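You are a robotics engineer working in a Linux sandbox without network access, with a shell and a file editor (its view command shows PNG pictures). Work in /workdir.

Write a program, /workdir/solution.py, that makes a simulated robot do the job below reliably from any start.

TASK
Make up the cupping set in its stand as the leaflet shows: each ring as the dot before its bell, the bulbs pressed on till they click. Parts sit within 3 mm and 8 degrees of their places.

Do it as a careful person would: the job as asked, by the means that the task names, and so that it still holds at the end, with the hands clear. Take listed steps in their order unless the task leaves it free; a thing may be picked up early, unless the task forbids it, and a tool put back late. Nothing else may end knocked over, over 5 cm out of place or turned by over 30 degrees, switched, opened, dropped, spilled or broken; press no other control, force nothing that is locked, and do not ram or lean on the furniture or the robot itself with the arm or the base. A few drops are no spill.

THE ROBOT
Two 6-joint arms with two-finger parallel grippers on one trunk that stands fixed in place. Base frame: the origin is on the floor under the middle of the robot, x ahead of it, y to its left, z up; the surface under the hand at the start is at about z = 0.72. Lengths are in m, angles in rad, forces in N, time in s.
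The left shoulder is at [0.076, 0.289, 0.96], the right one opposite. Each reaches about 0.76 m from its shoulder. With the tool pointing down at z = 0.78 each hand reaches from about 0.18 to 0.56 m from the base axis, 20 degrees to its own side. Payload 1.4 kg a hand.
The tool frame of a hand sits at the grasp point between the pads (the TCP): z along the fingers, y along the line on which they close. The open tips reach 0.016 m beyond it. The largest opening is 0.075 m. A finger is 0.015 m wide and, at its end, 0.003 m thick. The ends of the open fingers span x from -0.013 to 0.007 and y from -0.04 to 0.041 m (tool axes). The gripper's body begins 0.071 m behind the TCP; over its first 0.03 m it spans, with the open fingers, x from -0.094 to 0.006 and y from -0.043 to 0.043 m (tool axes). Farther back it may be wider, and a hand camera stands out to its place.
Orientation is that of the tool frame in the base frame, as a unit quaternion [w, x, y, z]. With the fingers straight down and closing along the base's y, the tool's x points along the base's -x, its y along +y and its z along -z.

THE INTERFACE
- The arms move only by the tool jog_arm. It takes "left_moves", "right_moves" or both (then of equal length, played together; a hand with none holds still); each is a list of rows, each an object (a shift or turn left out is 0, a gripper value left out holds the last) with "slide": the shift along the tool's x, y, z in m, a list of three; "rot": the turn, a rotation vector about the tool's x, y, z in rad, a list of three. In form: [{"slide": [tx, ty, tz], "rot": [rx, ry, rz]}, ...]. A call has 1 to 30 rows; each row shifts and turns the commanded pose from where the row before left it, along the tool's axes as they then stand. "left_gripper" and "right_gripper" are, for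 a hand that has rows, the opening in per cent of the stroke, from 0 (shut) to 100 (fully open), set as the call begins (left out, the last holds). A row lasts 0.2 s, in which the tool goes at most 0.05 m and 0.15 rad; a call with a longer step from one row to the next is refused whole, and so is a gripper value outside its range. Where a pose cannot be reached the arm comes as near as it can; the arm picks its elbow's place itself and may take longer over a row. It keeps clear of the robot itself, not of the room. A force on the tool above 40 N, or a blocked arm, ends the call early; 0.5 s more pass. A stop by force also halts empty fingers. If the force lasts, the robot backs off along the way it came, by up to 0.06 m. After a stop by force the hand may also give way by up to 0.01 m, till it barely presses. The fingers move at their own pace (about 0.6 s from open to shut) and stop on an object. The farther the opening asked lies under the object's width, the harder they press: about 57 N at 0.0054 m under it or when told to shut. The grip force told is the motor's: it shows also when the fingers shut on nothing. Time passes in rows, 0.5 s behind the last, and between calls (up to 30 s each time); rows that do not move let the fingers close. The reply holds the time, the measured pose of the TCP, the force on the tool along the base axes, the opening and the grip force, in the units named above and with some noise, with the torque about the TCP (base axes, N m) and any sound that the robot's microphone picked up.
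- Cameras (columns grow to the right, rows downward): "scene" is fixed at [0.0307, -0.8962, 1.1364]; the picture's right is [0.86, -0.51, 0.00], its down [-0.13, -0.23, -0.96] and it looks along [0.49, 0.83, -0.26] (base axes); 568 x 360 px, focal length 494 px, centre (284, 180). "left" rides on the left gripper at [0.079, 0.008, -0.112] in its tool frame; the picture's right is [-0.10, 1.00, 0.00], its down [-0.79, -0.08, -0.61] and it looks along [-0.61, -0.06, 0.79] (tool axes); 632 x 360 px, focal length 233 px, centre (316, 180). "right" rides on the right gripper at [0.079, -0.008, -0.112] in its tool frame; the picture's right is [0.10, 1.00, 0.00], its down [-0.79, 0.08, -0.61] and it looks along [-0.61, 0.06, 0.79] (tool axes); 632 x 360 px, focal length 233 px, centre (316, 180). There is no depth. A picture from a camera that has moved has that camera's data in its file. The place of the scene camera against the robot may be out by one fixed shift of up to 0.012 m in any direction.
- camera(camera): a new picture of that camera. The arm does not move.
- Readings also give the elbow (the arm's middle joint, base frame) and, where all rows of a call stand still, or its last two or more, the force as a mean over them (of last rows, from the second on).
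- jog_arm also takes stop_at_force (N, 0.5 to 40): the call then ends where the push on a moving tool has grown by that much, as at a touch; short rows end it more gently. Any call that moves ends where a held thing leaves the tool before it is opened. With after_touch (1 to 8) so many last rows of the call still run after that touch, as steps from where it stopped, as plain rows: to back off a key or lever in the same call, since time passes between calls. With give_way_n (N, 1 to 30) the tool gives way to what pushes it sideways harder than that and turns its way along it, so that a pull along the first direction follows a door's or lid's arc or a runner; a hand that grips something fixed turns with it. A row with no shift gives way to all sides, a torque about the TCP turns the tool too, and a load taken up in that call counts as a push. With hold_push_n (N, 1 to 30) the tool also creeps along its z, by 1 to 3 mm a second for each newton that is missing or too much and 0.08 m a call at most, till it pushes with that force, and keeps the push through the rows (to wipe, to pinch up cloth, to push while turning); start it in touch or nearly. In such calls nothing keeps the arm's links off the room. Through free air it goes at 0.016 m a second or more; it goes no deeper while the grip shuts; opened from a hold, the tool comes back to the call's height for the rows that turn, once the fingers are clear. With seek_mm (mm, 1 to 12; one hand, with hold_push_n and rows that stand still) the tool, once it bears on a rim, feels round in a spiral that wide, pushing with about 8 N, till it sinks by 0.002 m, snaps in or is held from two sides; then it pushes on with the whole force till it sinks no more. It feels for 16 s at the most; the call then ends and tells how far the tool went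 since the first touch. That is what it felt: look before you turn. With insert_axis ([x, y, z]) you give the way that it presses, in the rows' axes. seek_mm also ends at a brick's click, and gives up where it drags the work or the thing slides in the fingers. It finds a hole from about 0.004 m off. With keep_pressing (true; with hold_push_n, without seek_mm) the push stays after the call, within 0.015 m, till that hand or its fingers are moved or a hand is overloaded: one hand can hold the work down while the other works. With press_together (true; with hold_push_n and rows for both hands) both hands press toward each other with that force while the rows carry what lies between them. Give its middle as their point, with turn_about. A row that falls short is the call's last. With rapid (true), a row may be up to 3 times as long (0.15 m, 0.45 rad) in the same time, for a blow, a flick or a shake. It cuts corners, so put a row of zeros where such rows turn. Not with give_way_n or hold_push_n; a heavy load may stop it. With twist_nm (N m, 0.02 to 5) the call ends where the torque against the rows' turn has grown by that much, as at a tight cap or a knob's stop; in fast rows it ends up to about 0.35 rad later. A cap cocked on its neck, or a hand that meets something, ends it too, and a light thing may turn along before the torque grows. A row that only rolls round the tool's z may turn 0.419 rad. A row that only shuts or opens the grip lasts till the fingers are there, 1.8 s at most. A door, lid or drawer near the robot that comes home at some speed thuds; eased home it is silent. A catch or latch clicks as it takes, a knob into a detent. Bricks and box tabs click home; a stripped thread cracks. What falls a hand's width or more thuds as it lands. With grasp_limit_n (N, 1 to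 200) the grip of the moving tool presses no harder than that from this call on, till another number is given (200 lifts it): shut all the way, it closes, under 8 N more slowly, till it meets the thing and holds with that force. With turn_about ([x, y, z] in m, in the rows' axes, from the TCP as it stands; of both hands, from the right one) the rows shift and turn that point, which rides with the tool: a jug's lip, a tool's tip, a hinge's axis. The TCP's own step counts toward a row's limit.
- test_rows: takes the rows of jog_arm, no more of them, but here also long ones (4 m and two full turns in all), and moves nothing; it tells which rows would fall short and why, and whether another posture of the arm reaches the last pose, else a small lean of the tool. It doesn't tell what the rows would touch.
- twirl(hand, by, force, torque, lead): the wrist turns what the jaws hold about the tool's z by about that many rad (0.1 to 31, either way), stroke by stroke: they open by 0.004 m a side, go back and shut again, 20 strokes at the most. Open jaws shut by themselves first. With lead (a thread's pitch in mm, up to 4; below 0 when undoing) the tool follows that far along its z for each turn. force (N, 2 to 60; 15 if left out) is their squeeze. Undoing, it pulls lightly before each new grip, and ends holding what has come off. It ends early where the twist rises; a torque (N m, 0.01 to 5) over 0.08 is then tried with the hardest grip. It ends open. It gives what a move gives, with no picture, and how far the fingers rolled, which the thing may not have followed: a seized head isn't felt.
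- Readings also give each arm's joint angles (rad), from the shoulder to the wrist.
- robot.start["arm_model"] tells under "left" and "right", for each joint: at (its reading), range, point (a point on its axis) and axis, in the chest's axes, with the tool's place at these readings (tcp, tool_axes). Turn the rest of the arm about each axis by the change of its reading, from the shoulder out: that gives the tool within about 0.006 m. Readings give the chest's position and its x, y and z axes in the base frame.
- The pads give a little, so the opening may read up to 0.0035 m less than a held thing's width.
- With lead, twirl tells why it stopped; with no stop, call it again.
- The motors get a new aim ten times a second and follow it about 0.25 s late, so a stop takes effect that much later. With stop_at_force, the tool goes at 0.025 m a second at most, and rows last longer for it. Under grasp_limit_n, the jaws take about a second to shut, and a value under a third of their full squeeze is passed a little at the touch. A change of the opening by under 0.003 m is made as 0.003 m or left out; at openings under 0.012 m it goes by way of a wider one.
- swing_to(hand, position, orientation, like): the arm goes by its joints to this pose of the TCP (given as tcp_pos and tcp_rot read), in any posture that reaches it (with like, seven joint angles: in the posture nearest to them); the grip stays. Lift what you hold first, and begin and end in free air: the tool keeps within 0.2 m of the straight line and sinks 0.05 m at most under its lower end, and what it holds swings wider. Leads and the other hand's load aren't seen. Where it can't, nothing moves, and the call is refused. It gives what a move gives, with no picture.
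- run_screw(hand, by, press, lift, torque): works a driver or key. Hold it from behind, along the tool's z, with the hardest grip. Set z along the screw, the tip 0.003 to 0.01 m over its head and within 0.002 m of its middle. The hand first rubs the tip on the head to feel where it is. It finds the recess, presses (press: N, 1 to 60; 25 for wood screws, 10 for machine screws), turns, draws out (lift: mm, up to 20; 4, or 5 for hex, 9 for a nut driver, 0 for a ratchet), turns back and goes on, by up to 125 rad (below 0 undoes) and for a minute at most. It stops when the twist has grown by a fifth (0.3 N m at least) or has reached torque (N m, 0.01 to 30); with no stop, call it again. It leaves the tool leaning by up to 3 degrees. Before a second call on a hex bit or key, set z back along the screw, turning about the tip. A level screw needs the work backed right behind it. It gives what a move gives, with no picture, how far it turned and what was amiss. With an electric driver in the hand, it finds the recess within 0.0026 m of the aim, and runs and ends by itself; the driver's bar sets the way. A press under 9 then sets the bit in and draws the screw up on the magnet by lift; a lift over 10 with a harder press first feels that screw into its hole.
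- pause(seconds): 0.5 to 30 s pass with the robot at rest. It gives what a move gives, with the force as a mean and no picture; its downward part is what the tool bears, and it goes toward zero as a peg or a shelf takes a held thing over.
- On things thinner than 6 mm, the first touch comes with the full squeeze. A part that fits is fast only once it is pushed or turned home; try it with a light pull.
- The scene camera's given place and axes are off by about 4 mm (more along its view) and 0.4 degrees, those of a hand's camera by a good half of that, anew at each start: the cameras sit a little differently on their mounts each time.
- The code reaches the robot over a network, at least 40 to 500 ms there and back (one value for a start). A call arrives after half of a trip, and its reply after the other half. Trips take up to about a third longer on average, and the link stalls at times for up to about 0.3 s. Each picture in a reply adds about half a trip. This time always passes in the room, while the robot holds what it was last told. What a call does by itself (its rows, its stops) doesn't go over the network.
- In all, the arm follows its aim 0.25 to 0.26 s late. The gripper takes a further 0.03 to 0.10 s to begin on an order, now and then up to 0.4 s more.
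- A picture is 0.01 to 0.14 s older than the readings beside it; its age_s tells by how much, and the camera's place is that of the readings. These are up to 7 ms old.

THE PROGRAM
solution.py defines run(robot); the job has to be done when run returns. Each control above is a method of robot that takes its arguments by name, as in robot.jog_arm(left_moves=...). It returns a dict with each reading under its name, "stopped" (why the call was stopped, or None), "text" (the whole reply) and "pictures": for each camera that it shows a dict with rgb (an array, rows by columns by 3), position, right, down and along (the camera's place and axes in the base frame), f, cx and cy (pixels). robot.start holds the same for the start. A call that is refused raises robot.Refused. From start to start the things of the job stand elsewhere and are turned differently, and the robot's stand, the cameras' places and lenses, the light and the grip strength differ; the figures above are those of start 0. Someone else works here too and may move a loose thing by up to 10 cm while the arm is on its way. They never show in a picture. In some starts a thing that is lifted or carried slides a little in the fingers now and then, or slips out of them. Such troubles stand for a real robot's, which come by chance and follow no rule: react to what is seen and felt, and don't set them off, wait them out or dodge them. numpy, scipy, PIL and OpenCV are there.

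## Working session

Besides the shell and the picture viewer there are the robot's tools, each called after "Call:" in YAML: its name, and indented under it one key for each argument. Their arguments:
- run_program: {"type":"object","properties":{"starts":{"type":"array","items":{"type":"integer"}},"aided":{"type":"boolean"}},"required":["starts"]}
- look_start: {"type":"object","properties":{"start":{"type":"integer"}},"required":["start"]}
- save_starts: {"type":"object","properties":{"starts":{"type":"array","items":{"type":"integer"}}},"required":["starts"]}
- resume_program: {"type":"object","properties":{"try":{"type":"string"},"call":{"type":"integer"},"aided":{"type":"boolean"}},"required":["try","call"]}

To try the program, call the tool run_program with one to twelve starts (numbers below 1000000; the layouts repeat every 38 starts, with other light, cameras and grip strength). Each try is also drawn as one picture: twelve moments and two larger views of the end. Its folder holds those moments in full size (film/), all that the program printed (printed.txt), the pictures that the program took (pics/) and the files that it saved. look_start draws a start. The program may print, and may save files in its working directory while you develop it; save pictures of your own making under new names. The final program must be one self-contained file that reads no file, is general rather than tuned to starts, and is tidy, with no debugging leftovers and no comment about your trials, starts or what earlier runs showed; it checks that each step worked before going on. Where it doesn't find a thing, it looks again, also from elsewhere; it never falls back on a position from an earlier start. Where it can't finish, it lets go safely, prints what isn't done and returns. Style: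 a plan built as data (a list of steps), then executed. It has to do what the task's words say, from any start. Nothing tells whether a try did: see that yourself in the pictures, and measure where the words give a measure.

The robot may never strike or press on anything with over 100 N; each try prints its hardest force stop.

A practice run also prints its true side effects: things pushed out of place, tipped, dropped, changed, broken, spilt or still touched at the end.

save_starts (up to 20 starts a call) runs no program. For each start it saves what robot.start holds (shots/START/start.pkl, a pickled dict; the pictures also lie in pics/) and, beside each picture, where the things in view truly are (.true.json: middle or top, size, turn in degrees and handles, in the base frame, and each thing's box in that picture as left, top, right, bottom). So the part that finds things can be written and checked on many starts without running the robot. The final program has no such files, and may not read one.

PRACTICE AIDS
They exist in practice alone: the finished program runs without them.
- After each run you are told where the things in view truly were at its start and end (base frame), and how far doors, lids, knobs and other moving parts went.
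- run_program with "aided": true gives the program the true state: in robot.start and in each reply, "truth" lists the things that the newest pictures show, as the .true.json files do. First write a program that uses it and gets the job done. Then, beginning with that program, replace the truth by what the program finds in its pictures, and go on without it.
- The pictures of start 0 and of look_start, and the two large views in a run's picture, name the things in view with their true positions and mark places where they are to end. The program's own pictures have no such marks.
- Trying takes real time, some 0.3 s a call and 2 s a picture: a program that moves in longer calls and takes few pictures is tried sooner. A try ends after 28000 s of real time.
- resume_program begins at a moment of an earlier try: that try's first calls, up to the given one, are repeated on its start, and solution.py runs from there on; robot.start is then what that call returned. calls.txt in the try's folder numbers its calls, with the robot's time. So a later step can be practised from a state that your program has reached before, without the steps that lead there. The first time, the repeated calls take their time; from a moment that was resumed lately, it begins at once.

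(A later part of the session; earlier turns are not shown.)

```bash
cd /workdir; cat > kin.py <<'E'
import numpy as np
from scipy.spatial.transform import Rotation as Rot
np.set_printoptions(precision=4,suppress=True,linewidth=170)
SIDE={'left':1,'right':-1}
def rx(a): c,s=np.cos(a),np.sin(a); return np.array([[1,0,0],[0,c,-s],[0,s,c]])
def ry(a): c,s=np.cos(a),np.sin(a); return np.array([[c,0,s],[0,1,0],[-s,0,c]])
def rz(a): c,s=np.cos(a),np.sin(a); return np.array([[c,-s,0],[s,c,0],[0,0,1]])
DOWN=np.diag([-1.,1,-1])
def T_(R=np.eye(3),p=(0,0,0)):
    T=np.eye(4);T[:3,:3]=R;T[:3,3]=p;return T
def inv(T): return T_(T[:3,:3].T,-T[:3,:3].T@T[:3,3])
def tool(p,az,tilt,side=0): return T_(rz(az)@ry(-tilt)@rx(side)@DOWN,p)
def expm(v): return T_(Rot.from_rotvec(v[3:]).as_matrix(),v[:3])
def logm(T): return np.r_[T[:3,3],Rot.from_matrix(T[:3,:3]).as_rotvec()]
# own joints: a0 azimuth, a1 shoulder, a2 elbow, a3 wrist pitch, a4 wrist yaw, a5 roll (ccw from above); all 0 = elbow square, tool down
def joints(r,h):
    q=np.array(r[h+'_joint angles'])[[0,1,3,4,5,6]]-[0,0,np.pi/2,np.pi/2,np.pi/2,0]
    s=SIDE[h]
    return q*[-s,1,1,1,s,s]
def chain(a,h):
    F=[T_(rz(a[0]),(0.06,0.3*SIDE[h],0.96))]
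    F.append(F[-1]@T_(ry(a[1]),(0.02,0,0)))
    F.append(F[-1]@T_(ry(a[2]),(0,0,0.264)))
    F.append(F[-1]@T_(ry(a[3]),(0.245,0,0.06)))
    F.append(F[-1]@T_(rx(a[4]),(0,0,-0.0739)))
    F.append(F[-1]@T_(rz(a[5])))
    F.append(F[-1]@T_(DOWN,(-0.044,0,-0.1664)))
    return F
def fk(a,h): return chain(a,h)[-1]
def ik(T,h):
    R=T[:3,:3];W=T[:3,3]-0.044*R[:,0]-0.1664*R[:,2]-[0.06,0.3*SIDE[h],0.96]
    a0=np.arctan2(W[1],W[0]);Q=rz(-a0)@R@DOWN
    a4=-np.arcsin(Q[1,2]);pit=np.arctan2(Q[0,2],Q[2,2]);a5=np.arctan2(Q[1,0],Q[1,1])
    x=np.hypot(W[0],W[1])+0.0739*np.sin(pit)-0.02;z=W[2]+0.0739*np.cos(pit)
    L1,L2=0.264,np.hypot(.245,.06);c=(x*x+z*z-L1*L1-L2*L2)/(2*L1*L2)
    if abs(c)>1: return None
    e=np.arccos(c);a1=np.arctan2(x,z)-np.arctan2(L2*np.sin(e),L1+L2*c);a2=e-np.arctan2(.245,.06)
    return np.array([a0,a1,a2,pit-a1-a2,a4,a5])
LO=np.array([-2.5,-1.53589,0.03491-np.pi/2,-1.53589-np.pi/2,-1.53,-2.05949]);HI=np.array([2.5,2.05949,3.05433-np.pi/2,1.53589-np.pi/2,1.53,2.05949])
def pose(r,h):
    q=r[h+'_tcp_rot'];return T_(Rot.from_quat([q[1],q[2],q[3],q[0]]).as_matrix(),r[h+'_tcp_pos'])
def campose(P): 
    R=np.array([P['right'],P['down'],P['along']]).T;U,_,V=np.linalg.svd(R);return T_(U@V,P['position'])
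def mount(h):
    s=SIDE[h];r=np.array([-.0977*s,.9952,0]);a=np.array([-.6094,-.0598*s,.7906]);r/=np.linalg.norm(r);a-=r*(r@a);a/=np.linalg.norm(a)
    return T_(np.array([r,np.cross(a,r),a]).T,(.0793,.0078*s,-.112-.0004*s))
if __name__=='__main__':
    import pickle
    for s in [0,2,5]:
        st=pickle.load(open(f'shots/{s}/start.pkl','rb'))
        for h in SIDE:
            a=joints(st,h);print(a,logm(inv(fk(a,h))@pose(st,h)),ik(pose(st,h),h)-a)
    a=np.array([.3,.4,-.2,-.9,.3,.7]);print(ik(fk(a,'left'),'left'))
    log=pickle.load(open('runs/004_start0/log.pkl','rb'))
    for e in log:
        if e[0]=='go':
            h=e[1];ac=ik(T_(e[3],e[2]),h);print(ac,(joints(e[4],h)-ac)*1000)
    for tilt in [-40,-30,-20,0,15,30,40,45,50,55,60,70,80]:
        out=[]
        for z in [.735,.78,.83,.9]:
            ok=[r for r in np.arange(0,.9,.005) if (a:=ik(tool((.06+r,.3,z),0,np.radians(tilt)),'left')) is not None and (a>LO).all() and (a<HI).all() and abs(a[0])<1]
            out.append((round(float(min(ok)),3),round(float(max(ok)),3)) if ok else None)
        print(tilt,out)
E
python3 kin.py
```

```text
[-0.609   0.393  -0.1078 -0.2898 -0.0038  0.607 ] [ 0.0004  0.0003  0.0001 -0.0017 -0.0004 -0.    ] [-0.0007 -0.0012  0.0022 -0.0003  0.0017  0.0007]
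[ 0.445   0.11    0.1052 -0.2178  0.0038 -0.447 ] [-0.0001  0.0001  0.0002 -0.0015 -0.0013  0.    ] [-0.0001 -0.0011  0.0017 -0.0024  0.0008  0.0001]
[ 0.665   0.417  -0.1418 -0.2828  0.0122 -0.665 ] [-0.0002 -0.0001 -0.0003 -0.0017  0.0004  0.    ] [-0.0012 -0.0004 -0.0004  0.0001  0.0016  0.0011]
[-0.534   0.079   0.1062 -0.1918 -0.0122  0.536 ] [ 0.0001  0.0002 -0.0002  0.0001 -0.0005  0.002 ] [ 0.0002 -0.0009  0.      0.0004  0.0002 -0.0021]
[-0.271   0.216   0.0432 -0.2588  0.0032  0.271 ] [ 0.0004  0.0006  0.     -0.0008  0.0025  0.    ] [ 0.0013  0.0002  0.0003  0.002   0.0001 -0.0013]
[-0.499   0.447  -0.1798 -0.2758 -0.0102  0.497 ] [-0.0002 -0.0002 -0.0002  0.0009 -0.0013 -0.    ] [ 0.     -0.0005 -0.0002 -0.001  -0.0002  0.0001]
[ 0.3  0.4 -0.2 -0.9  0.3  0.7]
[ 0.4039 -0.059   0.4313 -0.3723 -0.     -0.4039] [ 6.1402  5.0044  4.8623 -8.4593  2.2037 -6.1402]
[ 0.4872  0.7656 -0.4856 -0.28   -0.     -0.1872] [  4.7882  -1.5529  -1.2435  -0.7963   1.7963 -13.7882]
[ 0.4467  0.7052 -0.2313 -0.7708 -0.0432 -0.1402] [ 7.3379 11.839  -6.459   4.9936 -2.0038 -9.8009]
[ 0.4153  0.6797  0.0206 -1.2973 -0.065  -0.0953] [ 3.6953 11.2766  0.5696  2.4601 -1.1961 -5.7004]
[ 0.4281  0.4565  0.3386 -1.6911 -0.1002 -0.0799] [-6.0794  7.5171 -0.3983  3.28    4.018  -4.1167]
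[ 0.2309  0.8689 -0.364  -0.1144  0.0892 -0.2133] [ -3.9198 -11.8931   8.2341  -2.3748  -2.4495   7.2612]
[ 0.2681  0.4851  0.1337 -0.6188 -0.     -0.2681] [ -3.1108   6.8627 -13.4487  12.9933  -0.2037   1.1108]
-40 [(0.0, 0.31), (0.0, 0.3), (0.0, 0.27), (0.0, 0.205)]
-30 [(0.0, 0.36), (0.0, 0.35), (0.0, 0.325), (0.0, 0.265)]
-20 [(0.0, 0.405), (0.0, 0.4), (0.0, 0.38), (0.0, 0.33)]
0 [(0.06, 0.49), (0.04, 0.485), (0.0, 0.48), (0.0, 0.45)]
15 [(0.125, 0.555), (0.1, 0.55), (0.01, 0.54), (0.015, 0.52)]
30 [(0.19, 0.615), (0.175, 0.615), (0.075, 0.605), (0.05, 0.585)]
40 [(0.225, 0.655), (0.22, 0.655), (0.12, 0.65), (0.085, 0.63)]
45 [(0.245, 0.67), (0.245, 0.67), (0.21, 0.67), (0.115, 0.655)]
50 [(0.255, 0.69), (0.265, 0.69), (0.24, 0.685), (0.135, 0.675)]
55 [(0.295, 0.705), (0.28, 0.705), (0.265, 0.705), (0.16, 0.695)]
60 [(0.34, 0.715), (0.29, 0.72), (0.29, 0.72), (0.18, 0.71)]
70 [(0.43, 0.735), (0.39, 0.74), (0.32, 0.745), (0.29, 0.74)]
80 [(0.515, 0.745), (0.49, 0.755), (0.44, 0.76), (0.335, 0.76)]
```

```bash
cd /workdir; cat > exp.py <<'E'
import sys,time,pickle
from kin import *
class Ex:
    def __init__(s,robot):
        s.r=robot;s.log=[('start',robot.start)];s.cmd={h:campose(robot.start['pictures'][h])@inv(mount(h)) for h in SIDE};s.last=robot.start
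    def rows(s,h,T,v=0.04,w=0.13):
        T0=s.cmd[h];rv=Rot.from_matrix(T0[:3,:3].T@T[:3,:3]).as_rotvec();d=T[:3,3]-T0[:3,3]
        n=int(max(np.linalg.norm(d)/v,np.linalg.norm(rv)/w))+1;R=T0[:3,:3];rows=[]
        for i in range(n):
            rows.append({'slide':list(R.T@d/n),'rot':list(rv/n)});R=R@Rot.from_rotvec(rv/n).as_matrix()
        s.cmd[h]=T.copy();return rows
    def go(s,h,T,v=0.04,w=0.13,extra=0,**k):
        Ts=T if isinstance(T,list) else [T]
        rows=sum([s.rows(h,t,v,w) for t in Ts],[])+[{}]*extra
        r=s.r.jog_arm(**{h+'_moves':rows},**k);s.log.append(('go',h,s.cmd[h].copy(),r));s.last=r
        if r['stopped']: print('STOP',r['stopped'])
        return r
    def cam(s,c,tag=''):
        r=s.r.camera(camera=c);s.log.append(('cam',c,r,s.last,tag));return r
    def save(s): pickle.dump(s.log,open('log.pkl','wb'))
def ok(T,h,m=0.05):
    a=ik(T,h);return a is not None and (a>LO+m).all() and (a<HI-m).all()
E
cat > solution.py <<'E'
import sys; sys.path.insert(0,'/workdir')
from exp import *
def run(robot):
    e=Ex(robot)
    tr=robot.start['truth']
    rng=np.random.default_rng(int(abs(robot.start['left_tcp_pos'][0])*1e4))
    st=[t for t in tr if t['name']=='cupping stand']
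    S=np.array(st[0]['centre']);print(S)
    for h in SIDE: e.go(h,[tool(e.cmd[h][:3,3]*[1,1,0]+[0,0,.95],0,0),tool((.25,.42*SIDE[h],.95),0,0)])
    for h in SIDE:
        n=0
        while n<24:
            p=np.array([rng.uniform(.3,S[0]+.07),S[1]+rng.uniform(-.15,.27)*SIDE[h],rng.uniform(.86,.93)])
            az=np.arctan2(p[1]-.3*SIDE[h],p[0]-.06)+rng.normal()*.5;t=rng.uniform(-.6,.9)
            T=tool(p,az,t)
            if not ok(T,h): continue
            C=T@mount(h)
            if C[2,3]<.86: continue
            if (T@[-.1,0,-.07,1])[0]>S[0]+.15 or (T@[-.1,0,-.07,1])[2]<.86: continue
            c=inv(C)@[*S,1]
            if c[2]<0 or abs(c[0]/c[2])>1.2 or not -.7<c[1]/c[2]<.3: continue
            e.go(h,T,extra=1,**{h+'_gripper':100 if n%3 else 30});e.cam(h);n+=1
        # small steps
        T=tool((S[0]-.03,S[1]+.05*SIDE[h],.87),-.4*SIDE[h],.4);e.go(h,T);e.cam(h,'fine')
        for d in [(0,2,0)]*4+[(0,-2,0)]*6+[(2,0,0)]*4+[(-2,0,0)]*6+[(0,0,2)]*4+[(0,0,-2)]*6:
            T=T_(p=np.array(d)/1000)@T;e.go(h,T);e.cam(h,'fine')
        e.go(h,tool((.25,.42*SIDE[h],.95),0,0))
    e.save()
E
```

```text
(no output)
```

Call:
run_program:
  starts: [0,8]
  aided: true

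```text
start 0: the program ran to its end; ended at 172 s after 224 calls; force stops 0; side effects: none; picture: runs/005_start0/film.png
truly, at the start (base frame, m): tiny cupping bell middle [0.49, 0.116, 0.759], turned -70.0 degrees; size ring middle [0.355, 0.016, 0.731], turned 131.0 degrees; small cupping bell middle [0.547, 0.14, 0.759], turned -90.0 degrees; size ring middle [0.311, -0.097, 0.725], turned 90.0 degrees; medium cupping bell middle [0.555, -0.26, 0.759], turned -90.0 degrees; size ring middle [0.296, -0.037, 0.725], turned 108.0 degrees; large cupping bell middle [0.478, -0.26, 0.759], turned -90.0 degrees; size ring middle [0.295, -0.159, 0.725], turned 162.0 degrees; glide oil bottle middle [0.613, -0.173, 0.771], turned -79.0 degrees; jade mushroom middle [0.623, 0.072, 0.753], turned -147.0 degrees; suction bulb middle [0.406, 0.238, 0.736], turned -102.0 degrees; suction bulb middle [0.37, 0.091, 0.744], turned 2.0 degrees; suction bulb middle [0.417, -0.241, 0.744], turned 77.0 degrees; suction bulb middle [0.411, -0.343, 0.736], turned -145.0 degrees; cupping stand middle [0.51, -0.06, 0.74], turned -90.0 degrees; parts board middle [0.515, -0.06, 0.73], turned -90.0 degrees
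truly, at the end (base frame, m): tiny cupping bell middle [0.49, 0.116, 0.759], turned -70.0 degrees; size ring middle [0.355, 0.016, 0.731], turned 131.0 degrees; small cupping bell middle [0.547, 0.14, 0.759], turned -90.0 degrees; size ring middle [0.311, -0.097, 0.725], turned 90.0 degrees; medium cupping bell middle [0.555, -0.26, 0.759], turned -90.0 degrees; size ring middle [0.296, -0.037, 0.725], turned 108.0 degrees; large cupping bell middle [0.478, -0.26, 0.759], turned -90.0 degrees; size ring middle [0.295, -0.159, 0.725], turned 162.0 degrees; glide oil bottle middle [0.613, -0.173, 0.771], turned -79.0 degrees; jade mushroom middle [0.623, 0.072, 0.753], turned -147.0 degrees; suction bulb middle [0.406, 0.238, 0.736], turned -102.0 degrees; suction bulb middle [0.37, 0.091, 0.744], turned 2.0 degrees; suction bulb middle [0.417, -0.241, 0.744], turned 77.0 degrees; suction bulb middle [0.411, -0.343, 0.736], turned -145.0 degrees; purple toner plug middle [0.392, -0.427, 0.726], turned 90.0 degrees; yellow toner plug middle [0.392, -0.384, 0.726], turned 90.0 degrees
[ 0.51 -0.06  0.74]

start 8: the program ran to its end; ended at 208 s after 224 calls; force stops 0; side effects: none; picture: runs/005_start8/film.png
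truly, at the start (base frame, m): tiny cupping bell middle [0.554, 0.307, 0.759], turned -58.0 degrees; size ring middle [0.361, 0.165, 0.725], turned 155.0 degrees; small cupping bell middle [0.67, 0.086, 0.759], turned 147.0 degrees; size ring middle [0.402, 0.051, 0.73], turned 113.0 degrees; medium cupping bell middle [0.623, -0.122, 0.759], turned 92.0 degrees; size ring middle [0.312, 0.011, 0.725], turned 102.0 degrees; large cupping bell middle [0.533, -0.159, 0.759], turned -71.0 degrees; size ring middle [0.335, 0.08, 0.725], turned -114.0 degrees; glide oil bottle middle [0.703, -0.092, 0.771], turned -137.0 degrees; jade mushroom middle [0.688, 0.216, 0.753], turned 28.0 degrees; suction bulb middle [0.451, 0.383, 0.736], turned 121.0 degrees; suction bulb middle [0.341, 0.232, 0.736], turned 128.0 degrees; suction bulb middle [0.452, -0.055, 0.751], turned -90.0 degrees; suction bulb middle [0.452, -0.125, 0.751], turned -90.0 degrees; cupping stand middle [0.56, 0.09, 0.74], turned -90.0 degrees; blue toner plug middle [0.442, -0.404, 0.726], turned 90.0 degrees
truly, at the end (base frame, m): tiny cupping bell middle [0.554, 0.307, 0.759], turned -58.0 degrees; size ring middle [0.361, 0.165, 0.725], turned 155.0 degrees; small cupping bell middle [0.67, 0.086, 0.759], turned 147.0 degrees; size ring middle [0.402, 0.051, 0.73], turned 113.0 degrees; medium cupping bell middle [0.623, -0.122, 0.759], turned 92.0 degrees; size ring middle [0.312, 0.011, 0.725], turned 102.0 degrees; large cupping bell middle [0.533, -0.159, 0.759], turned -71.0 degrees; size ring middle [0.335, 0.08, 0.725], turned -114.0 degrees; glide oil bottle middle [0.703, -0.092, 0.771], turned -137.0 degrees; jade mushroom middle [0.688, 0.216, 0.753], turned 28.0 degrees; suction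 bulb middle [0.451, 0.383, 0.736], turned 121.0 degrees; suction bulb middle [0.341, 0.232, 0.736], turned 128.0 degrees; suction bulb middle [0.452, -0.055, 0.751], turned -90.0 degrees; suction bulb middle [0.452, -0.125, 0.751], turned -90.0 degrees; green toner plug middle [0.442, -0.447, 0.726], turned 90.0 degrees; blue toner plug middle [0.442, -0.404, 0.726], turned 90.0 degrees
[0.56 0.09 0.74]
```

```bash
cd /workdir; cat > t1.py <<'E'
from kin import *
import pickle,cv2
from scipy.optimize import least_squares
st=pickle.load(open('shots/0/start.pkl','rb'))
P=st['pictures']['right'];C=campose(P)
def proj(C,X,f=233.3):
    c=(np.asarray(X)-C[:3,3])@C[:3,:3];return c[...,:2]/c[...,2:]*f+[316,180]
uv=np.array([(183,232),(1310,335),(447,449),(1020,492),(437,666),(561,103),(708,160),(866,136)])/4+[180,60]
X=np.array([(.36,-.31,.728),(.36,.19,.728),(.442,-.195,.752),(.442,.075,.752),(.578,-.195,.752),(.295,-.159,.728),(.311,-.097,.728),(.296,-.037,.728)])
r=least_squares(lambda v:(proj(C@expm(v),X)-uv).ravel(),np.zeros(6));print(r.x,r.fun)
def rect(im,C,z,x0,x1,y0,y1,s):
    x,y=np.meshgrid(np.arange(x1,x0,-s),np.arange(y1,y0,-s),indexing='ij');u=proj(C,np.stack([x,y,x*0+z],-1)).astype(np.float32)-.5
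    return cv2.remap(im,u[...,0],u[...,1],cv2.INTER_CUBIC)
log=pickle.load(open('runs/004_start0/log.pkl','rb'))
P=log[3][2]['pictures']['right'];C2=campose(P)
uv=np.array([(225.5,85.5),(426,166.5),(207,191.5),(116.5,186.5),(524,135),(427,82.5)])
X=np.array([(.442,-.195,.752),(.442,.075,.752),(.578,-.195,.752),(.67,-.31,.728),(.36,.19,.728),(.355,.016,.733)])
r2=least_squares(lambda v:(proj(C2@expm(v),X)-uv).ravel(),np.zeros(6));print(r2.x,r2.fun)
a=rect(P['rgb'],C2@expm(r2.x),.752,.41,.61,-.21,.09,.0005)
b=rect(st['pictures']['right']['rgb'],C@expm(r.x),.730,.31,.51,-.36,.24,.001)
im=np.vstack([a[:400,:600],b[:200,:600]])[...,::-1].copy()
cv2.imwrite('tmp/a.png',cv2.resize(im,None,fx=2,fy=2))
E
python3 t1.py
```

```text
[-0.0032  0.0128 -0.0039  0.0723  0.014   0.0034] [-0.073  -0.3756  0.0114 -0.5128  0.0746  0.0203  0.2333  0.2206 -0.1971 -0.0965 -0.0581  0.1031  0.3284  0.2269 -0.3207  0.3487]
[-0.0212 -0.0149 -0.0012 -0.0139  0.0642  0.0112] [-2.0803  0.2974  0.5394 -0.3871 -2.748  -9.7267  3.0835  7.7109 -2.2112  1.7279  3.6791  0.9616]
```

View /workdir/tmp/a.png

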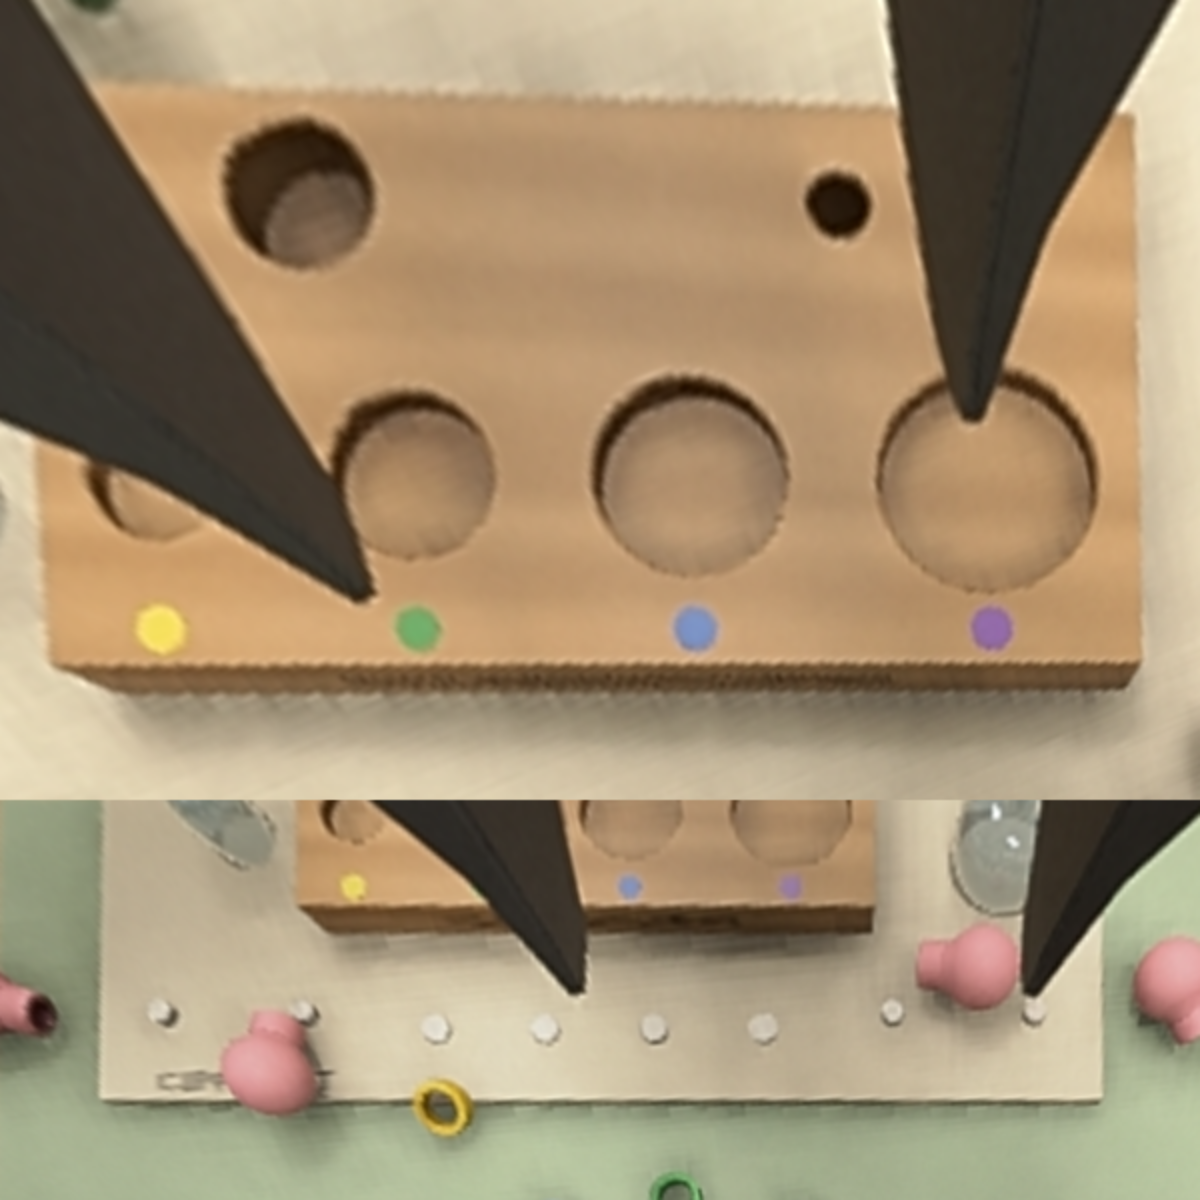

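```bash
cd /workdir; cat > trk0.py <<'E'
from kin import *
import cv2,pickle
from scipy.ndimage import map_coordinates
from scipy.optimize import least_squares
F=233.3
def proj(C,X,K=(F,316,180,0)):
    c=(np.asarray(X)-C[:3,3])@C[:3,:3];n=c[...,:2]/np.maximum(c[...,2:],1e-3)
    return n*K[0]*(1+K[3]*(n**2).sum(-1,keepdims=True))+K[1:3]
G0=dict(hx=.068,hy=.135,sx=-.022,dx=-.0595,dr=.0055,y0=.107,y1=.044,y2=-.025,y3=-.098,r0=.0165,r1=.0205,r2=.0245,r3=.0285,bx=.043,by=.07,br=.018,mx=.043,my=-.062,mr=.008,px0=-.15,px1=.16,py=.25,pz=.728,sd=.008)
def model(G,cp):
    """points, tangents(for outward normal), kind"""
    X=[];N=[];K=[]
    def line(a,b,n,k,step=.006):
        a,b=np.array(a),np.array(b);m=int(np.linalg.norm(b-a)/step) if 0 else k[1]
        t=(np.arange(m)+.5)/m;X.append(a+t[:,None]*(b-a));N.append(np.tile((b-a)/np.linalg.norm(b-a),(m,1)));K.extend([k[0]]*m)
    def circ(c,r,k,m):
        t=(np.arange(m)+.5)/m*2*np.pi;X.append(np.array(c)+r*np.c_[np.cos(t),np.sin(t),0*t]);N.append(np.c_[-np.sin(t),np.cos(t),0*t]);K.extend([k]*m)
    def rectangle(x0,x1,y0,y1,z,k,mx,my):
        P=[(x0,y0,z),(x1,y0,z),(x1,y1,z),(x0,y1,z)]
        for i in range(4): line(P[i],P[(i+1)%4],0,(k,my if i%2 else mx))
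    rectangle(-G['hx'],G['hx'],-G['hy'],G['hy'],.752,0,20,40)
    rectangle(G['px0'],G['px1'],-G['py'],G['py'],G['pz'],1,30,50)
    for i in range(4):
        circ((G['sx'],G['y%d'%i],.752),G['r%d'%i],2,36);circ((G['dx'],G['y%d'%i],.752),G['dr'],3,16)
        circ((G['sx'],G['y%d'%i],.752-G['sd']),G['r%d'%i],5,36)
    circ((G['bx'],G['by'],.752),G['br'],4,30);circ((G['mx'],G['my'],.752),G['mr'],4,20)
    return np.vstack(X),np.vstack(N),np.array(K)
def gripmask(im):
    d=(cv2.GaussianBlur(im,(0,0),1).max(2)<75).astype(np.uint8)
    d=cv2.morphologyEx(d,cv2.MORPH_OPEN,np.ones((3,3)));n,l=cv2.connectedComponents(d)
    ids=set(l[300:,230:400].ravel())-{0};return cv2.dilate(np.isin(l,list(ids)).astype(np.uint8),np.ones((9,9)))>0
def search(L,mask,C,X,Tn,K,rad):
    u=proj(C,X);t=proj(C,X+Tn*1e-4)-u;t/=np.linalg.norm(t,axis=1,keepdims=True)+1e-12
    out=np.cross(Tn,[0,0,1]);n=np.c_[t[:,1],-t[:,0]];n*=np.sign(((proj(C,X+out*1e-4)-u)*n).sum(1))[:,None]
    z=(X-C[:3,3])@C[:3,2];v=C[:3,3]-X;facing=(v*out).sum(1)/np.linalg.norm(v,axis=1)
    ok=(z>.03)&(u[:,0]>4)&(u[:,0]<628)&(u[:,1]>4)&(u[:,1]<356)
    ok[ok]=~mask[u[ok,1].astype(int),u[ok,0].astype(int)]
    ok&=~(np.isin(K,(2,5))&(facing>-.15))
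    i=np.where(ok)[0];s=np.arange(-rad-1,rad+1.01,.5)
    p=u[i,None]+s[None,:,None]*n[i,None]
    V=np.mean([cv2.remap(L,*(p+k*t[i,None]-.5).astype(np.float32).transpose(2,0,1),cv2.INTER_LINEAR,borderMode=cv2.BORDER_REPLICATE) for k in (-1,0,1)],0)
    g=V[:,2:]-V[:,:-2];lum=g.mean(2);k=K[i,None];f=facing[i,None]
    sc=np.where(k==0,np.where(f>.1,-lum,g[...,2]),np.where(k==1,-lum,np.where(k==3,np.linalg.norm(g-lum[...,None],axis=2)*1.5,np.where(k==5,-lum,lum))))
    s=s[1:-1];w=sc*np.exp(-.5*(s/rad*.8)**2);j=np.clip(w.argmax(1),1,len(s)-2);a=np.arange(len(i))
    A,B,D=sc[a,j-1],sc[a,j],sc[a,j+1];good=(B>=A)&(B>=D)&(B>.05)
    d=s[j]+.25*(A-D)/np.minimum(A-2*B+D,-1e-6)
    return i[good],(u[i]+d[:,None]*n[i])[good],n[i][good],len(i)
def track(im,C,G,rads=(16,10,6,3,2,2),prior=(.02,.08)):
    L=np.log(cv2.GaussianBlur(im.astype(np.float32),(0,0),.6)+12);mask=gripmask(im);X,Tn,K=model(G,0);C0=C.copy()
    for rad in rads:
        i,m,n,tot=search(L,mask,C,X,Tn,K,rad)
        if rad>2: k=K[i]!=5;i,m,n=i[k],m[k],n[k]
        r=least_squares(lambda v:np.r_[((proj(C@expm(v),X[i])-m)*n).sum(1),logm(inv(C0)@C@expm(v))/np.repeat(prior,3)*.5],np.zeros(6),loss='cauchy',f_scale=rad/4,x_scale=.01,max_nfev=20)
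        C=C@expm(r.x)
    res=((proj(C,X[i])-m)*n).sum(1);return C,(i,m,n),(np.abs(res)<1).sum(),tot
def draw(im,C,G,s=2):
    X,Tn,K=model(G,0);o=cv2.resize(im[...,::-1],None,fx=s,fy=s,interpolation=cv2.INTER_CUBIC)
    for p in proj(C,X)*s-.5:
        if abs(p).max()<5000: cv2.circle(o,(int(p[0]*16),int(p[1]*16)),12,(255,0,0),-1,cv2.LINE_AA,4)
    return o
if __name__=='__main__':
    out=[]
    for run,S in [('005_start0',(.51,-.06,0)),('005_start8',(.56,.09,0))]:
        log=pickle.load(open(f'runs/{run}/log.pkl','rb'));W=T_(p=S);corr={}
        for e in log:
            if e[0]!='cam': continue
            h=e[1];P=e[2]['pictures'][h];Cr=inv(W)@campose(P);M=mount(h)
            c=[track(P['rgb'],Cr@d,G0) for d in ([corr[h]] if h in corr else [])+([] if e[4] else [np.eye(4)]+[inv(M)@T_(ry(a))@M for a in (-.07,.07)])]
            C,obs,n,tot=max(c,key=lambda x:x[2])
            if n>.6*tot: corr[h]=inv(Cr)@C
            E=logm(M@inv(Cr)@C@inv(M))
            if not e[4]: print(run,h,n,tot,np.round(E[:3]*1000,1),np.round(np.degrees(E[3:]),1))
            out.append(dict(run=run,h=h,W=W,Cr=Cr,C=C,obs=obs,n=n,tot=tot,im=P['rgb'],tag=e[4],r=e[3]))
    pickle.dump(out,open('tmp/trk.pkl','wb'))
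E
time python3 trk0.py | awk 'NR%2==0'
```

```text
005_start0 left 198 362 [-2.4 -0.7  0.3] [1.  0.2 0.6]
005_start0 left 245 455 [-0.4  0.9 -2.1] [0.6 0.8 0.4]
005_start0 left 203 360 [-1.   1.2  1.3] [0.8 0.2 0.6]
005_start0 left 191 331 [-3.6 -0.7  2. ] [1.  0.2 0.1]
005_start0 left 248 456 [-0.6  1.8 -0.3] [ 0.6 -1.   0.4]
005_start0 left 185 310 [-0.2  0.1  2.7] [0.9 0.2 0.6]
005_start0 left 282 452 [-2.6 -0.9 -0.5] [1.  0.7 0.3]
005_start0 left 211 353 [-2.5 -0.9  0.9] [ 0.7 -0.   0.6]
005_start0 left 294 467 [-1.3  1.9 -0.9] [ 1.  -0.4  0.5]
005_start0 left 175 300 [-0.1  1.   2.1] [0.9 0.2 0.6]
005_start0 left 248 463 [-1.4  1.4 -0.7] [ 1.  -0.1  0.5]
005_start0 left 317 487 [-1.  -1.  -3.3] [1.1 0.5 0.5]
005_start0 right 299 448 [12.3 -2.   4. ] [-2.5  2.2  0.1]
005_start0 right 281 446 [ 7.9 -0.1  5.4] [-1.3  3.4 -1.1]
005_start0 right 275 472 [5.6 4.3 9.4] [-3.1  1.2  0.4]
005_start0 right 366 486 [10.  -3.1  3.8] [-2.   2.9 -0.4]
005_start0 right 332 477 [13.3 -6.8  4.2] [-1.8  3.2 -0.6]
005_start0 right 349 462 [ 7.7 -6.6  6.8] [-0.3  3.8 -1.5]
005_start0 right 287 429 [ 8.7 -7.6  2.6] [-1.6  3.7 -0.8]
005_start0 right 295 396 [ 1.9 -0.4 -0.9] [-1.7  3.  -0.3]
005_start0 right 271 430 [6.4 1.9 1.3] [-3.2  0.6  0.5]
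005_start0 right 286 461 [ 7.3 -7.3  8.3] [ 0.4  3.9 -2.3]
005_start0 right 172 268 [5.9 4.3 1.3] [-1.   3.2 -0.6]
005_start0 right 313 458 [11.9 -2.3  3.6] [-2.4  2.   0.3]
005_start8 left 280 389 [-1.7 -0.4 -3.4] [0.3 1.5 3.1]
005_start8 left 331 456 [-0.2 -1.7  2.6] [-0.9  1.2  3.2]
005_start8 left 269 384 [ 1.4 -2.2 -5.9] [-0.3  0.   2.9]
005_start8 left 275 413 [ 1.4 -1.2 -4.2] [-0.5  0.8  3.4]
005_start8 left 181 225 [-0.2 -1.2 -5.2] [-0.5  1.   2.8]
005_start8 left 332 466 [ 1.6  1.1 -3.1] [-0.4  0.4  3.4]
005_start8 left 355 480 [-1.2  0.  -1.7] [0.5 0.6 2.5]
005_start8 left 318 429 [-0.6  0.2 -3.3] [0.2 1.  2.9]
005_start8 left 317 419 [-0.7 -1.1  0.2] [-0.3  1.   3. ]
005_start8 left 341 422 [-0.5  1.1 -2.5] [0.6 0.5 2.7]
005_start8 left 223 319 [ 0.8 -0.4 -3.2] [-0.7  1.   3.4]
005_start8 left 344 473 [ 0.5  0.5 -0.5] [-0.6  0.8  3.2]
005_start8 right 326 485 [11.9 -2.8 -0.7] [-2.6  3.3 -2.2]
005_start8 right 81 417 [ -1.5 -35.6   8. ] [-7.9 10.3 -1.5]
005_start8 right 277 394 [  6.1 -18.5   4.7] [ 3.   3.5 -4.9]
005_start8 right 276 452 [ 12.2 -13.    8.4] [ 1.8  3.3 -6.7]
005_start8 right 145 173 [ 8.2 -9.7 -2.8] [ 0.3  4.1 -3.8]
005_start8 right 322 475 [ 9.6 -7.1  4. ] [ 1.6  3.9 -5.1]
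005_start8 right 344 488 [ 18.7 -10.8   2.5] [-0.5  4.7 -3.5]
005_start8 right 258 389 [ 16.6 -10.1   1.6] [-0.9  4.7 -3.6]
005_start8 right 272 349 [  8.3 -11.7  -2.2] [ 0.6  4.3 -3.8]
005_start8 right 108 461 [ 16.5 -22.2   7.5] [-6.1  6.1 -0.8]
005_start8 right 347 485 [  8.9 -15.8   5.5] [ 1.9  3.9 -5.1]
005_start8 right 240 339 [20.9 -7.3 -1.3] [-2.3  4.1 -3.4]
real	0m38.304s
user	0m35.987s
sys	0m1.725s
```

```bash
cd /workdir; cat > ba.py <<'E'
from trk0 import *
D=pickle.load(open('tmp/trk.pkl','rb'));D=[d for d in D if not d['tag'] and d['n']>.5*d['tot']]
G=dict(G0);names=[k for k in G if k not in('hy',)]
for it in range(3):
    for d in D: d['C'],d['obs'],d['n'],d['tot']=track(d['im'],d['C'],G,(3,2,2))
    cams=sorted({(d['run'],d['h']) for d in D});g=np.array([G[k] for k in names]);Ks={c:np.array([F,316,180,0.]) for c in cams}
    for inner in range(6):
        ng=len(g)+(4*len(cams) if it==2 else 0);H=np.zeros((ng,ng));b=np.zeros(ng);keep=[]
        X=model({**G,**dict(zip(names,g))},0)[0];dX=[(model({**G,**dict(zip(names,g+1e-5*np.eye(len(g))[k]))},0)[0]-X) for k in range(len(g))];allr=[];allk=[]
        for d in D:
            i,m,n=d['obs'];c=(d['run'],d['h']);f=lambda C,X,K=Ks[c]:((proj(C,X,K)-m)*n).sum(1)
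            r=f(d['C'],X[i]);w=1/np.sqrt(1+(r/.4)**2);allr.append(r);allk.append(model(G,0)[2][i])
            Jc=np.array([(f(d['C']@expm(1e-5*e),X[i])-r)/1e-5 for e in np.eye(6)]).T*w[:,None]
            Jg=np.zeros((len(r),ng));Jg[:,:len(g)]=np.array([(f(d['C'],X[i]+x[i])-r)/1e-5 for x in dX]).T
            if it==2:
                o=len(g)+4*cams.index(c);Jg[:,o:o+4]=np.array([(f(d['C'],X[i],Ks[c]+1e-4*e)-r)/1e-4 for e in np.eye(4)]).T
            Jg*=w[:,None];A=np.linalg.solve(Jc.T@Jc,Jc.T@np.c_[Jg,r*w]);Z=np.c_[Jg,r*w]-Jc@A;H+=Z[:,:-1].T@Z[:,:-1];b+=Z[:,:-1].T@Z[:,-1];keep.append(A)
        dl=-np.linalg.solve(H+1e-3*np.eye(ng),b);g=g+dl[:len(g)]
        if it==2:
            for k,c in enumerate(cams): Ks[c]=Ks[c]+dl[len(g)+4*k:][:4]
        for d,A in zip(D,keep): d['C']=d['C']@expm(-(A[:,:-1]@dl+A[:,-1]))
    G.update(zip(names,g));r=np.concatenate(allr);k=np.concatenate(allk)
    print({k:round(float(v)*1000,2) for k,v in G.items()},[ (round(float(np.median(r[k==j])),2),round(float(np.median(abs(r[k==j]))),2)) for j in range(6)])
    if it==1: pickle.dump(G,open('tmp/G.pkl','wb'));cv2.imwrite('tmp/a.png',np.vstack([draw(d['im'],d['C'],G,2.5)[:560] for d in (D[3],D[55])]))
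print(Ks)
E
time python3 ba.py
```

```text
{'hx': 68.17, 'hy': 135.0, 'sx': -22.18, 'dx': -59.35, 'dr': 5.11, 'y0': 107.67, 'y1': 46.65, 'y2': -21.29, 'y3': -96.0, 'r0': 15.0, 'r1': 18.98, 'r2': 22.89, 'r3': 26.91, 'bx': 43.64, 'by': 69.82, 'br': 16.38, 'mx': 43.73, 'my': -60.12, 'mr': 6.5, 'px0': -149.9, 'px1': 160.38, 'py': 249.57, 'pz': 727.95, 'sd': 6.3} [(0.01, 0.11), (-0.01, 0.1), (0.12, 0.22), (-0.05, 0.39), (0.08, 0.22), (-0.02, 0.15)]
{'hx': 68.22, 'hy': 135.0, 'sx': -22.19, 'dx': -59.24, 'dr': 5.06, 'y0': 107.7, 'y1': 46.83, 'y2': -21.05, 'y3': -95.93, 'r0': 14.92, 'r1': 18.94, 'r2': 22.9, 'r3': 26.87, 'bx': 43.66, 'by': 69.94, 'br': 16.42, 'mx': 43.81, 'my': -60.0, 'mr': 6.42, 'px0': -149.94, 'px1': 160.56, 'py': 249.59, 'pz': 727.94, 'sd': 6.19} [(-0.0, 0.1), (-0.01, 0.09), (0.09, 0.2), (-0.03, 0.37), (0.06, 0.2), (-0.0, 0.14)]
{'hx': 68.2, 'hy': 135.0, 'sx': -22.18, 'dx': -59.19, 'dr': 5.04, 'y0': 107.7, 'y1': 46.86, 'y2': -21.0, 'y3': -95.91, 'r0': 14.9, 'r1': 18.91, 'r2': 22.89, 'r3': 26.86, 'bx': 43.64, 'by': 69.95, 'br': 16.41, 'mx': 43.8, 'my': -59.98, 'mr': 6.4, 'px0': -149.9, 'px1': 160.47, 'py': 249.55, 'pz': 727.98, 'sd': 6.18} [(-0.0, 0.1), (-0.01, 0.09), (0.09, 0.19), (-0.02, 0.37), (0.06, 0.19), (-0.01, 0.14)]
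{('005_start0', 'left'): array([233.3869, 315.666 , 179.8109,  -0.    ]), ('005_start0', 'right'): array([233.9365, 315.8074, 181.4836,  -0.0005]), ('005_start8', 'left'): array([233.1172, 316.3504, 179.9642,   0.0002]), ('005_start8', 'right'): array([233.4288, 315.9795, 180.8286,  -0.    ])}
real	0m13.382s
user	0m13.862s
sys	0m0.751s
```

View /workdir/tmp/a.png

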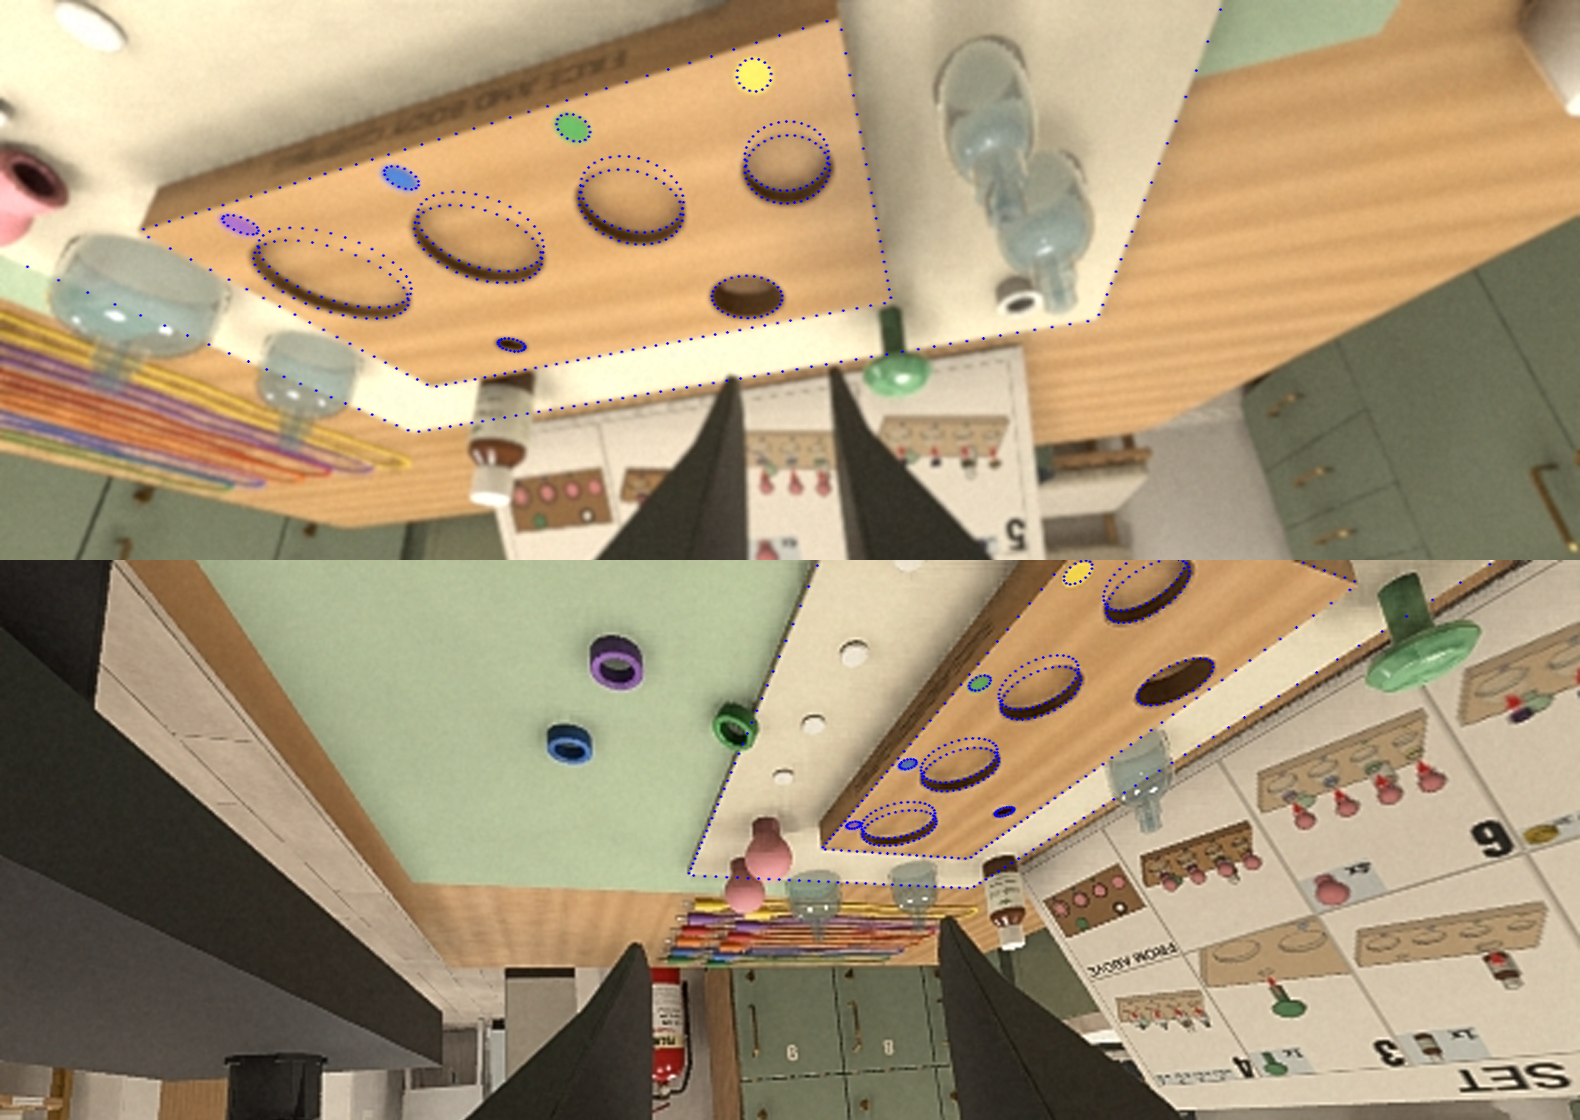

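```bash
cd /workdir; cat > t2.py <<'E'
from trk0 import *
G=pickle.load(open('tmp/G.pkl','rb'))
D=pickle.load(open('tmp/trk.pkl','rb'))
cm={}
for run in ['005_start0','005_start8']:
    log=pickle.load(open(f'runs/{run}/log.pkl','rb'))
    for e in log:
        if e[0]=='go': cm[(run,e[3]['time'])]=e[2]
for d in D:
    d['C'],d['obs'],d['n'],d['tot']=track(d['im'],d['C'],G,(4,3,2,2));h=d['h'];M=inv(mount(h))
    d['q']=ik(d['W']@d['Cr']@M,h);d['qt']=ik(d['W']@d['C']@M,h);d['qc']=ik(cm[(d['run'],d['r']['time'])],h)
pickle.dump(D,open('tmp/trk2.pkl','wb'))
np.set_printoptions(precision=1,suppress=True,linewidth=170,formatter={'float':lambda x:'%6.1f'%x})
for d in D:
    if d['run']=='005_start8' and d['h']=='right' and d['n']>.6*d['tot'] and d['qt'] is not None and (not d['tag'] or 1):
        print(d['tag'][:1],np.round(d['q']*57.3).astype(int),(d['qt']-d['q'])*1000,(d['q']-d['qc'])*1000)
E
python3 t2.py
```

```text
 [ 15  26   6 -54  25  46] [ -13.7   42.5  -58.3   98.6   -8.4   85.9] [   6.6    0.0   11.5  -13.8   -9.1   -6.9]
 [ 50  47 -34 -27 -10 -35] [ -11.3   57.1  -79.9  105.9  -11.9   79.8] [  -4.1   -6.3    7.2   -7.7   -0.9    2.6]
 [ 46  44 -20 -28   1  11] [ -16.3   41.9  -58.4   97.4  -18.3   85.4] [   2.9    3.8    0.0   -2.5   -3.1   -1.1]
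 [ 42  26  10 -74 -29 -31] [  -5.3   42.6  -34.4   66.1   -3.0   84.7] [  -0.4    4.4    0.2    3.7    3.9   -1.0]
 [ 25  -6  49 -74   1   2] [  -9.3   42.4  -31.6   66.6   -4.4   81.9] [   3.2    5.4   -9.9    3.5   -2.7   -1.0]
 [ 30  15  10 -30   0   2] [ -13.2   35.8  -45.5   81.5  -11.4   78.5] [  -2.1  -14.7   11.0   -2.7    4.9    1.0]
 [ 48  25   2 -38 -18 -56] [ -13.1   46.6  -52.5   83.0   -7.8   81.4] [  -1.3   -8.9   10.5   -3.1    1.1    0.1]
 [ 24  14  15 -58 -12 -20] [   2.0   40.0  -38.1   73.0   -7.2   71.2] [   0.3    2.6    1.9    3.8   -5.5   -2.4]
 [ 29  34  -8 -25   0  33] [ -15.1   41.8  -67.0   96.5  -16.3   78.0] [  -0.3   -0.4    1.0   -0.5   -0.1   -3.0]
 [ 37   2  40 -85  12  12] [ -25.8   39.2  -22.2   69.8    3.6   97.4] [  -6.4    7.3   -3.2    6.1    3.7    5.6]
 [ 59  46 -30 -46  -1  -1] [ -21.4   31.4  -22.9   79.4   -6.3   95.0] [  -2.4   -2.8   -1.8    1.5    5.3    5.3]
 [ 36  42 -22 -45   9  18] [ -16.5   42.1  -57.7   99.6  -10.5   88.9] [   0.2  -14.8   23.1  -17.5   -6.7   -4.3]
 [ 22  24  20 -88 -16 -15] [   1.0   39.3  -40.1   78.0   -2.3   75.0] [   2.6    4.8   -3.0   11.1    3.7    1.4]
 [ 34  37 -21 -20   0  -1] [ -12.3   45.4  -72.1  101.3  -13.5   77.4] [  -2.7   -6.7    0.1    4.0   -1.8   -1.4]
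 [ 10  36  -6 -60  25  37] [  -6.6   42.6  -64.9  103.8   -7.6   79.9] [   0.7   -3.4    0.6    7.0   -7.1    0.9]
 [ 26   6  32 -77  18  21] [ -21.6   38.9  -28.6   74.7   -0.7   93.2] [  -2.1   12.3  -16.8    9.6   -2.1   -2.4]
 [ 39  38 -21 -42 -12 -25] [  -9.3   45.2  -56.6   89.7   -7.3   79.4] [  -5.3   -7.4    1.5    3.3    6.6    3.4]
 [ 39  42 -17 -35   8  36] [ -22.9   37.9  -52.6   95.2  -16.4   90.7] [  -5.8   -1.1   -3.3    3.4    0.4   -0.0]
 [ 46  48 -37 -20   8  37] [ -21.6   38.2  -47.8   89.6  -17.6   91.8] [  -5.6   -7.7   10.4   -5.0    2.8    2.9]Traceback (most recent call last):
  File "/workdir/t2.py", line 16, in <module>
    print(d['tag'][:1],np.round(d['q']*57.3).astype(int),(d['qt']-d['q'])*1000,(d['q']-d['qc'])*1000)
                                                                                ~~~~~~^~~~~~~~
TypeError: unsupported operand type(s) for -: 'float' and 'NoneType'
```

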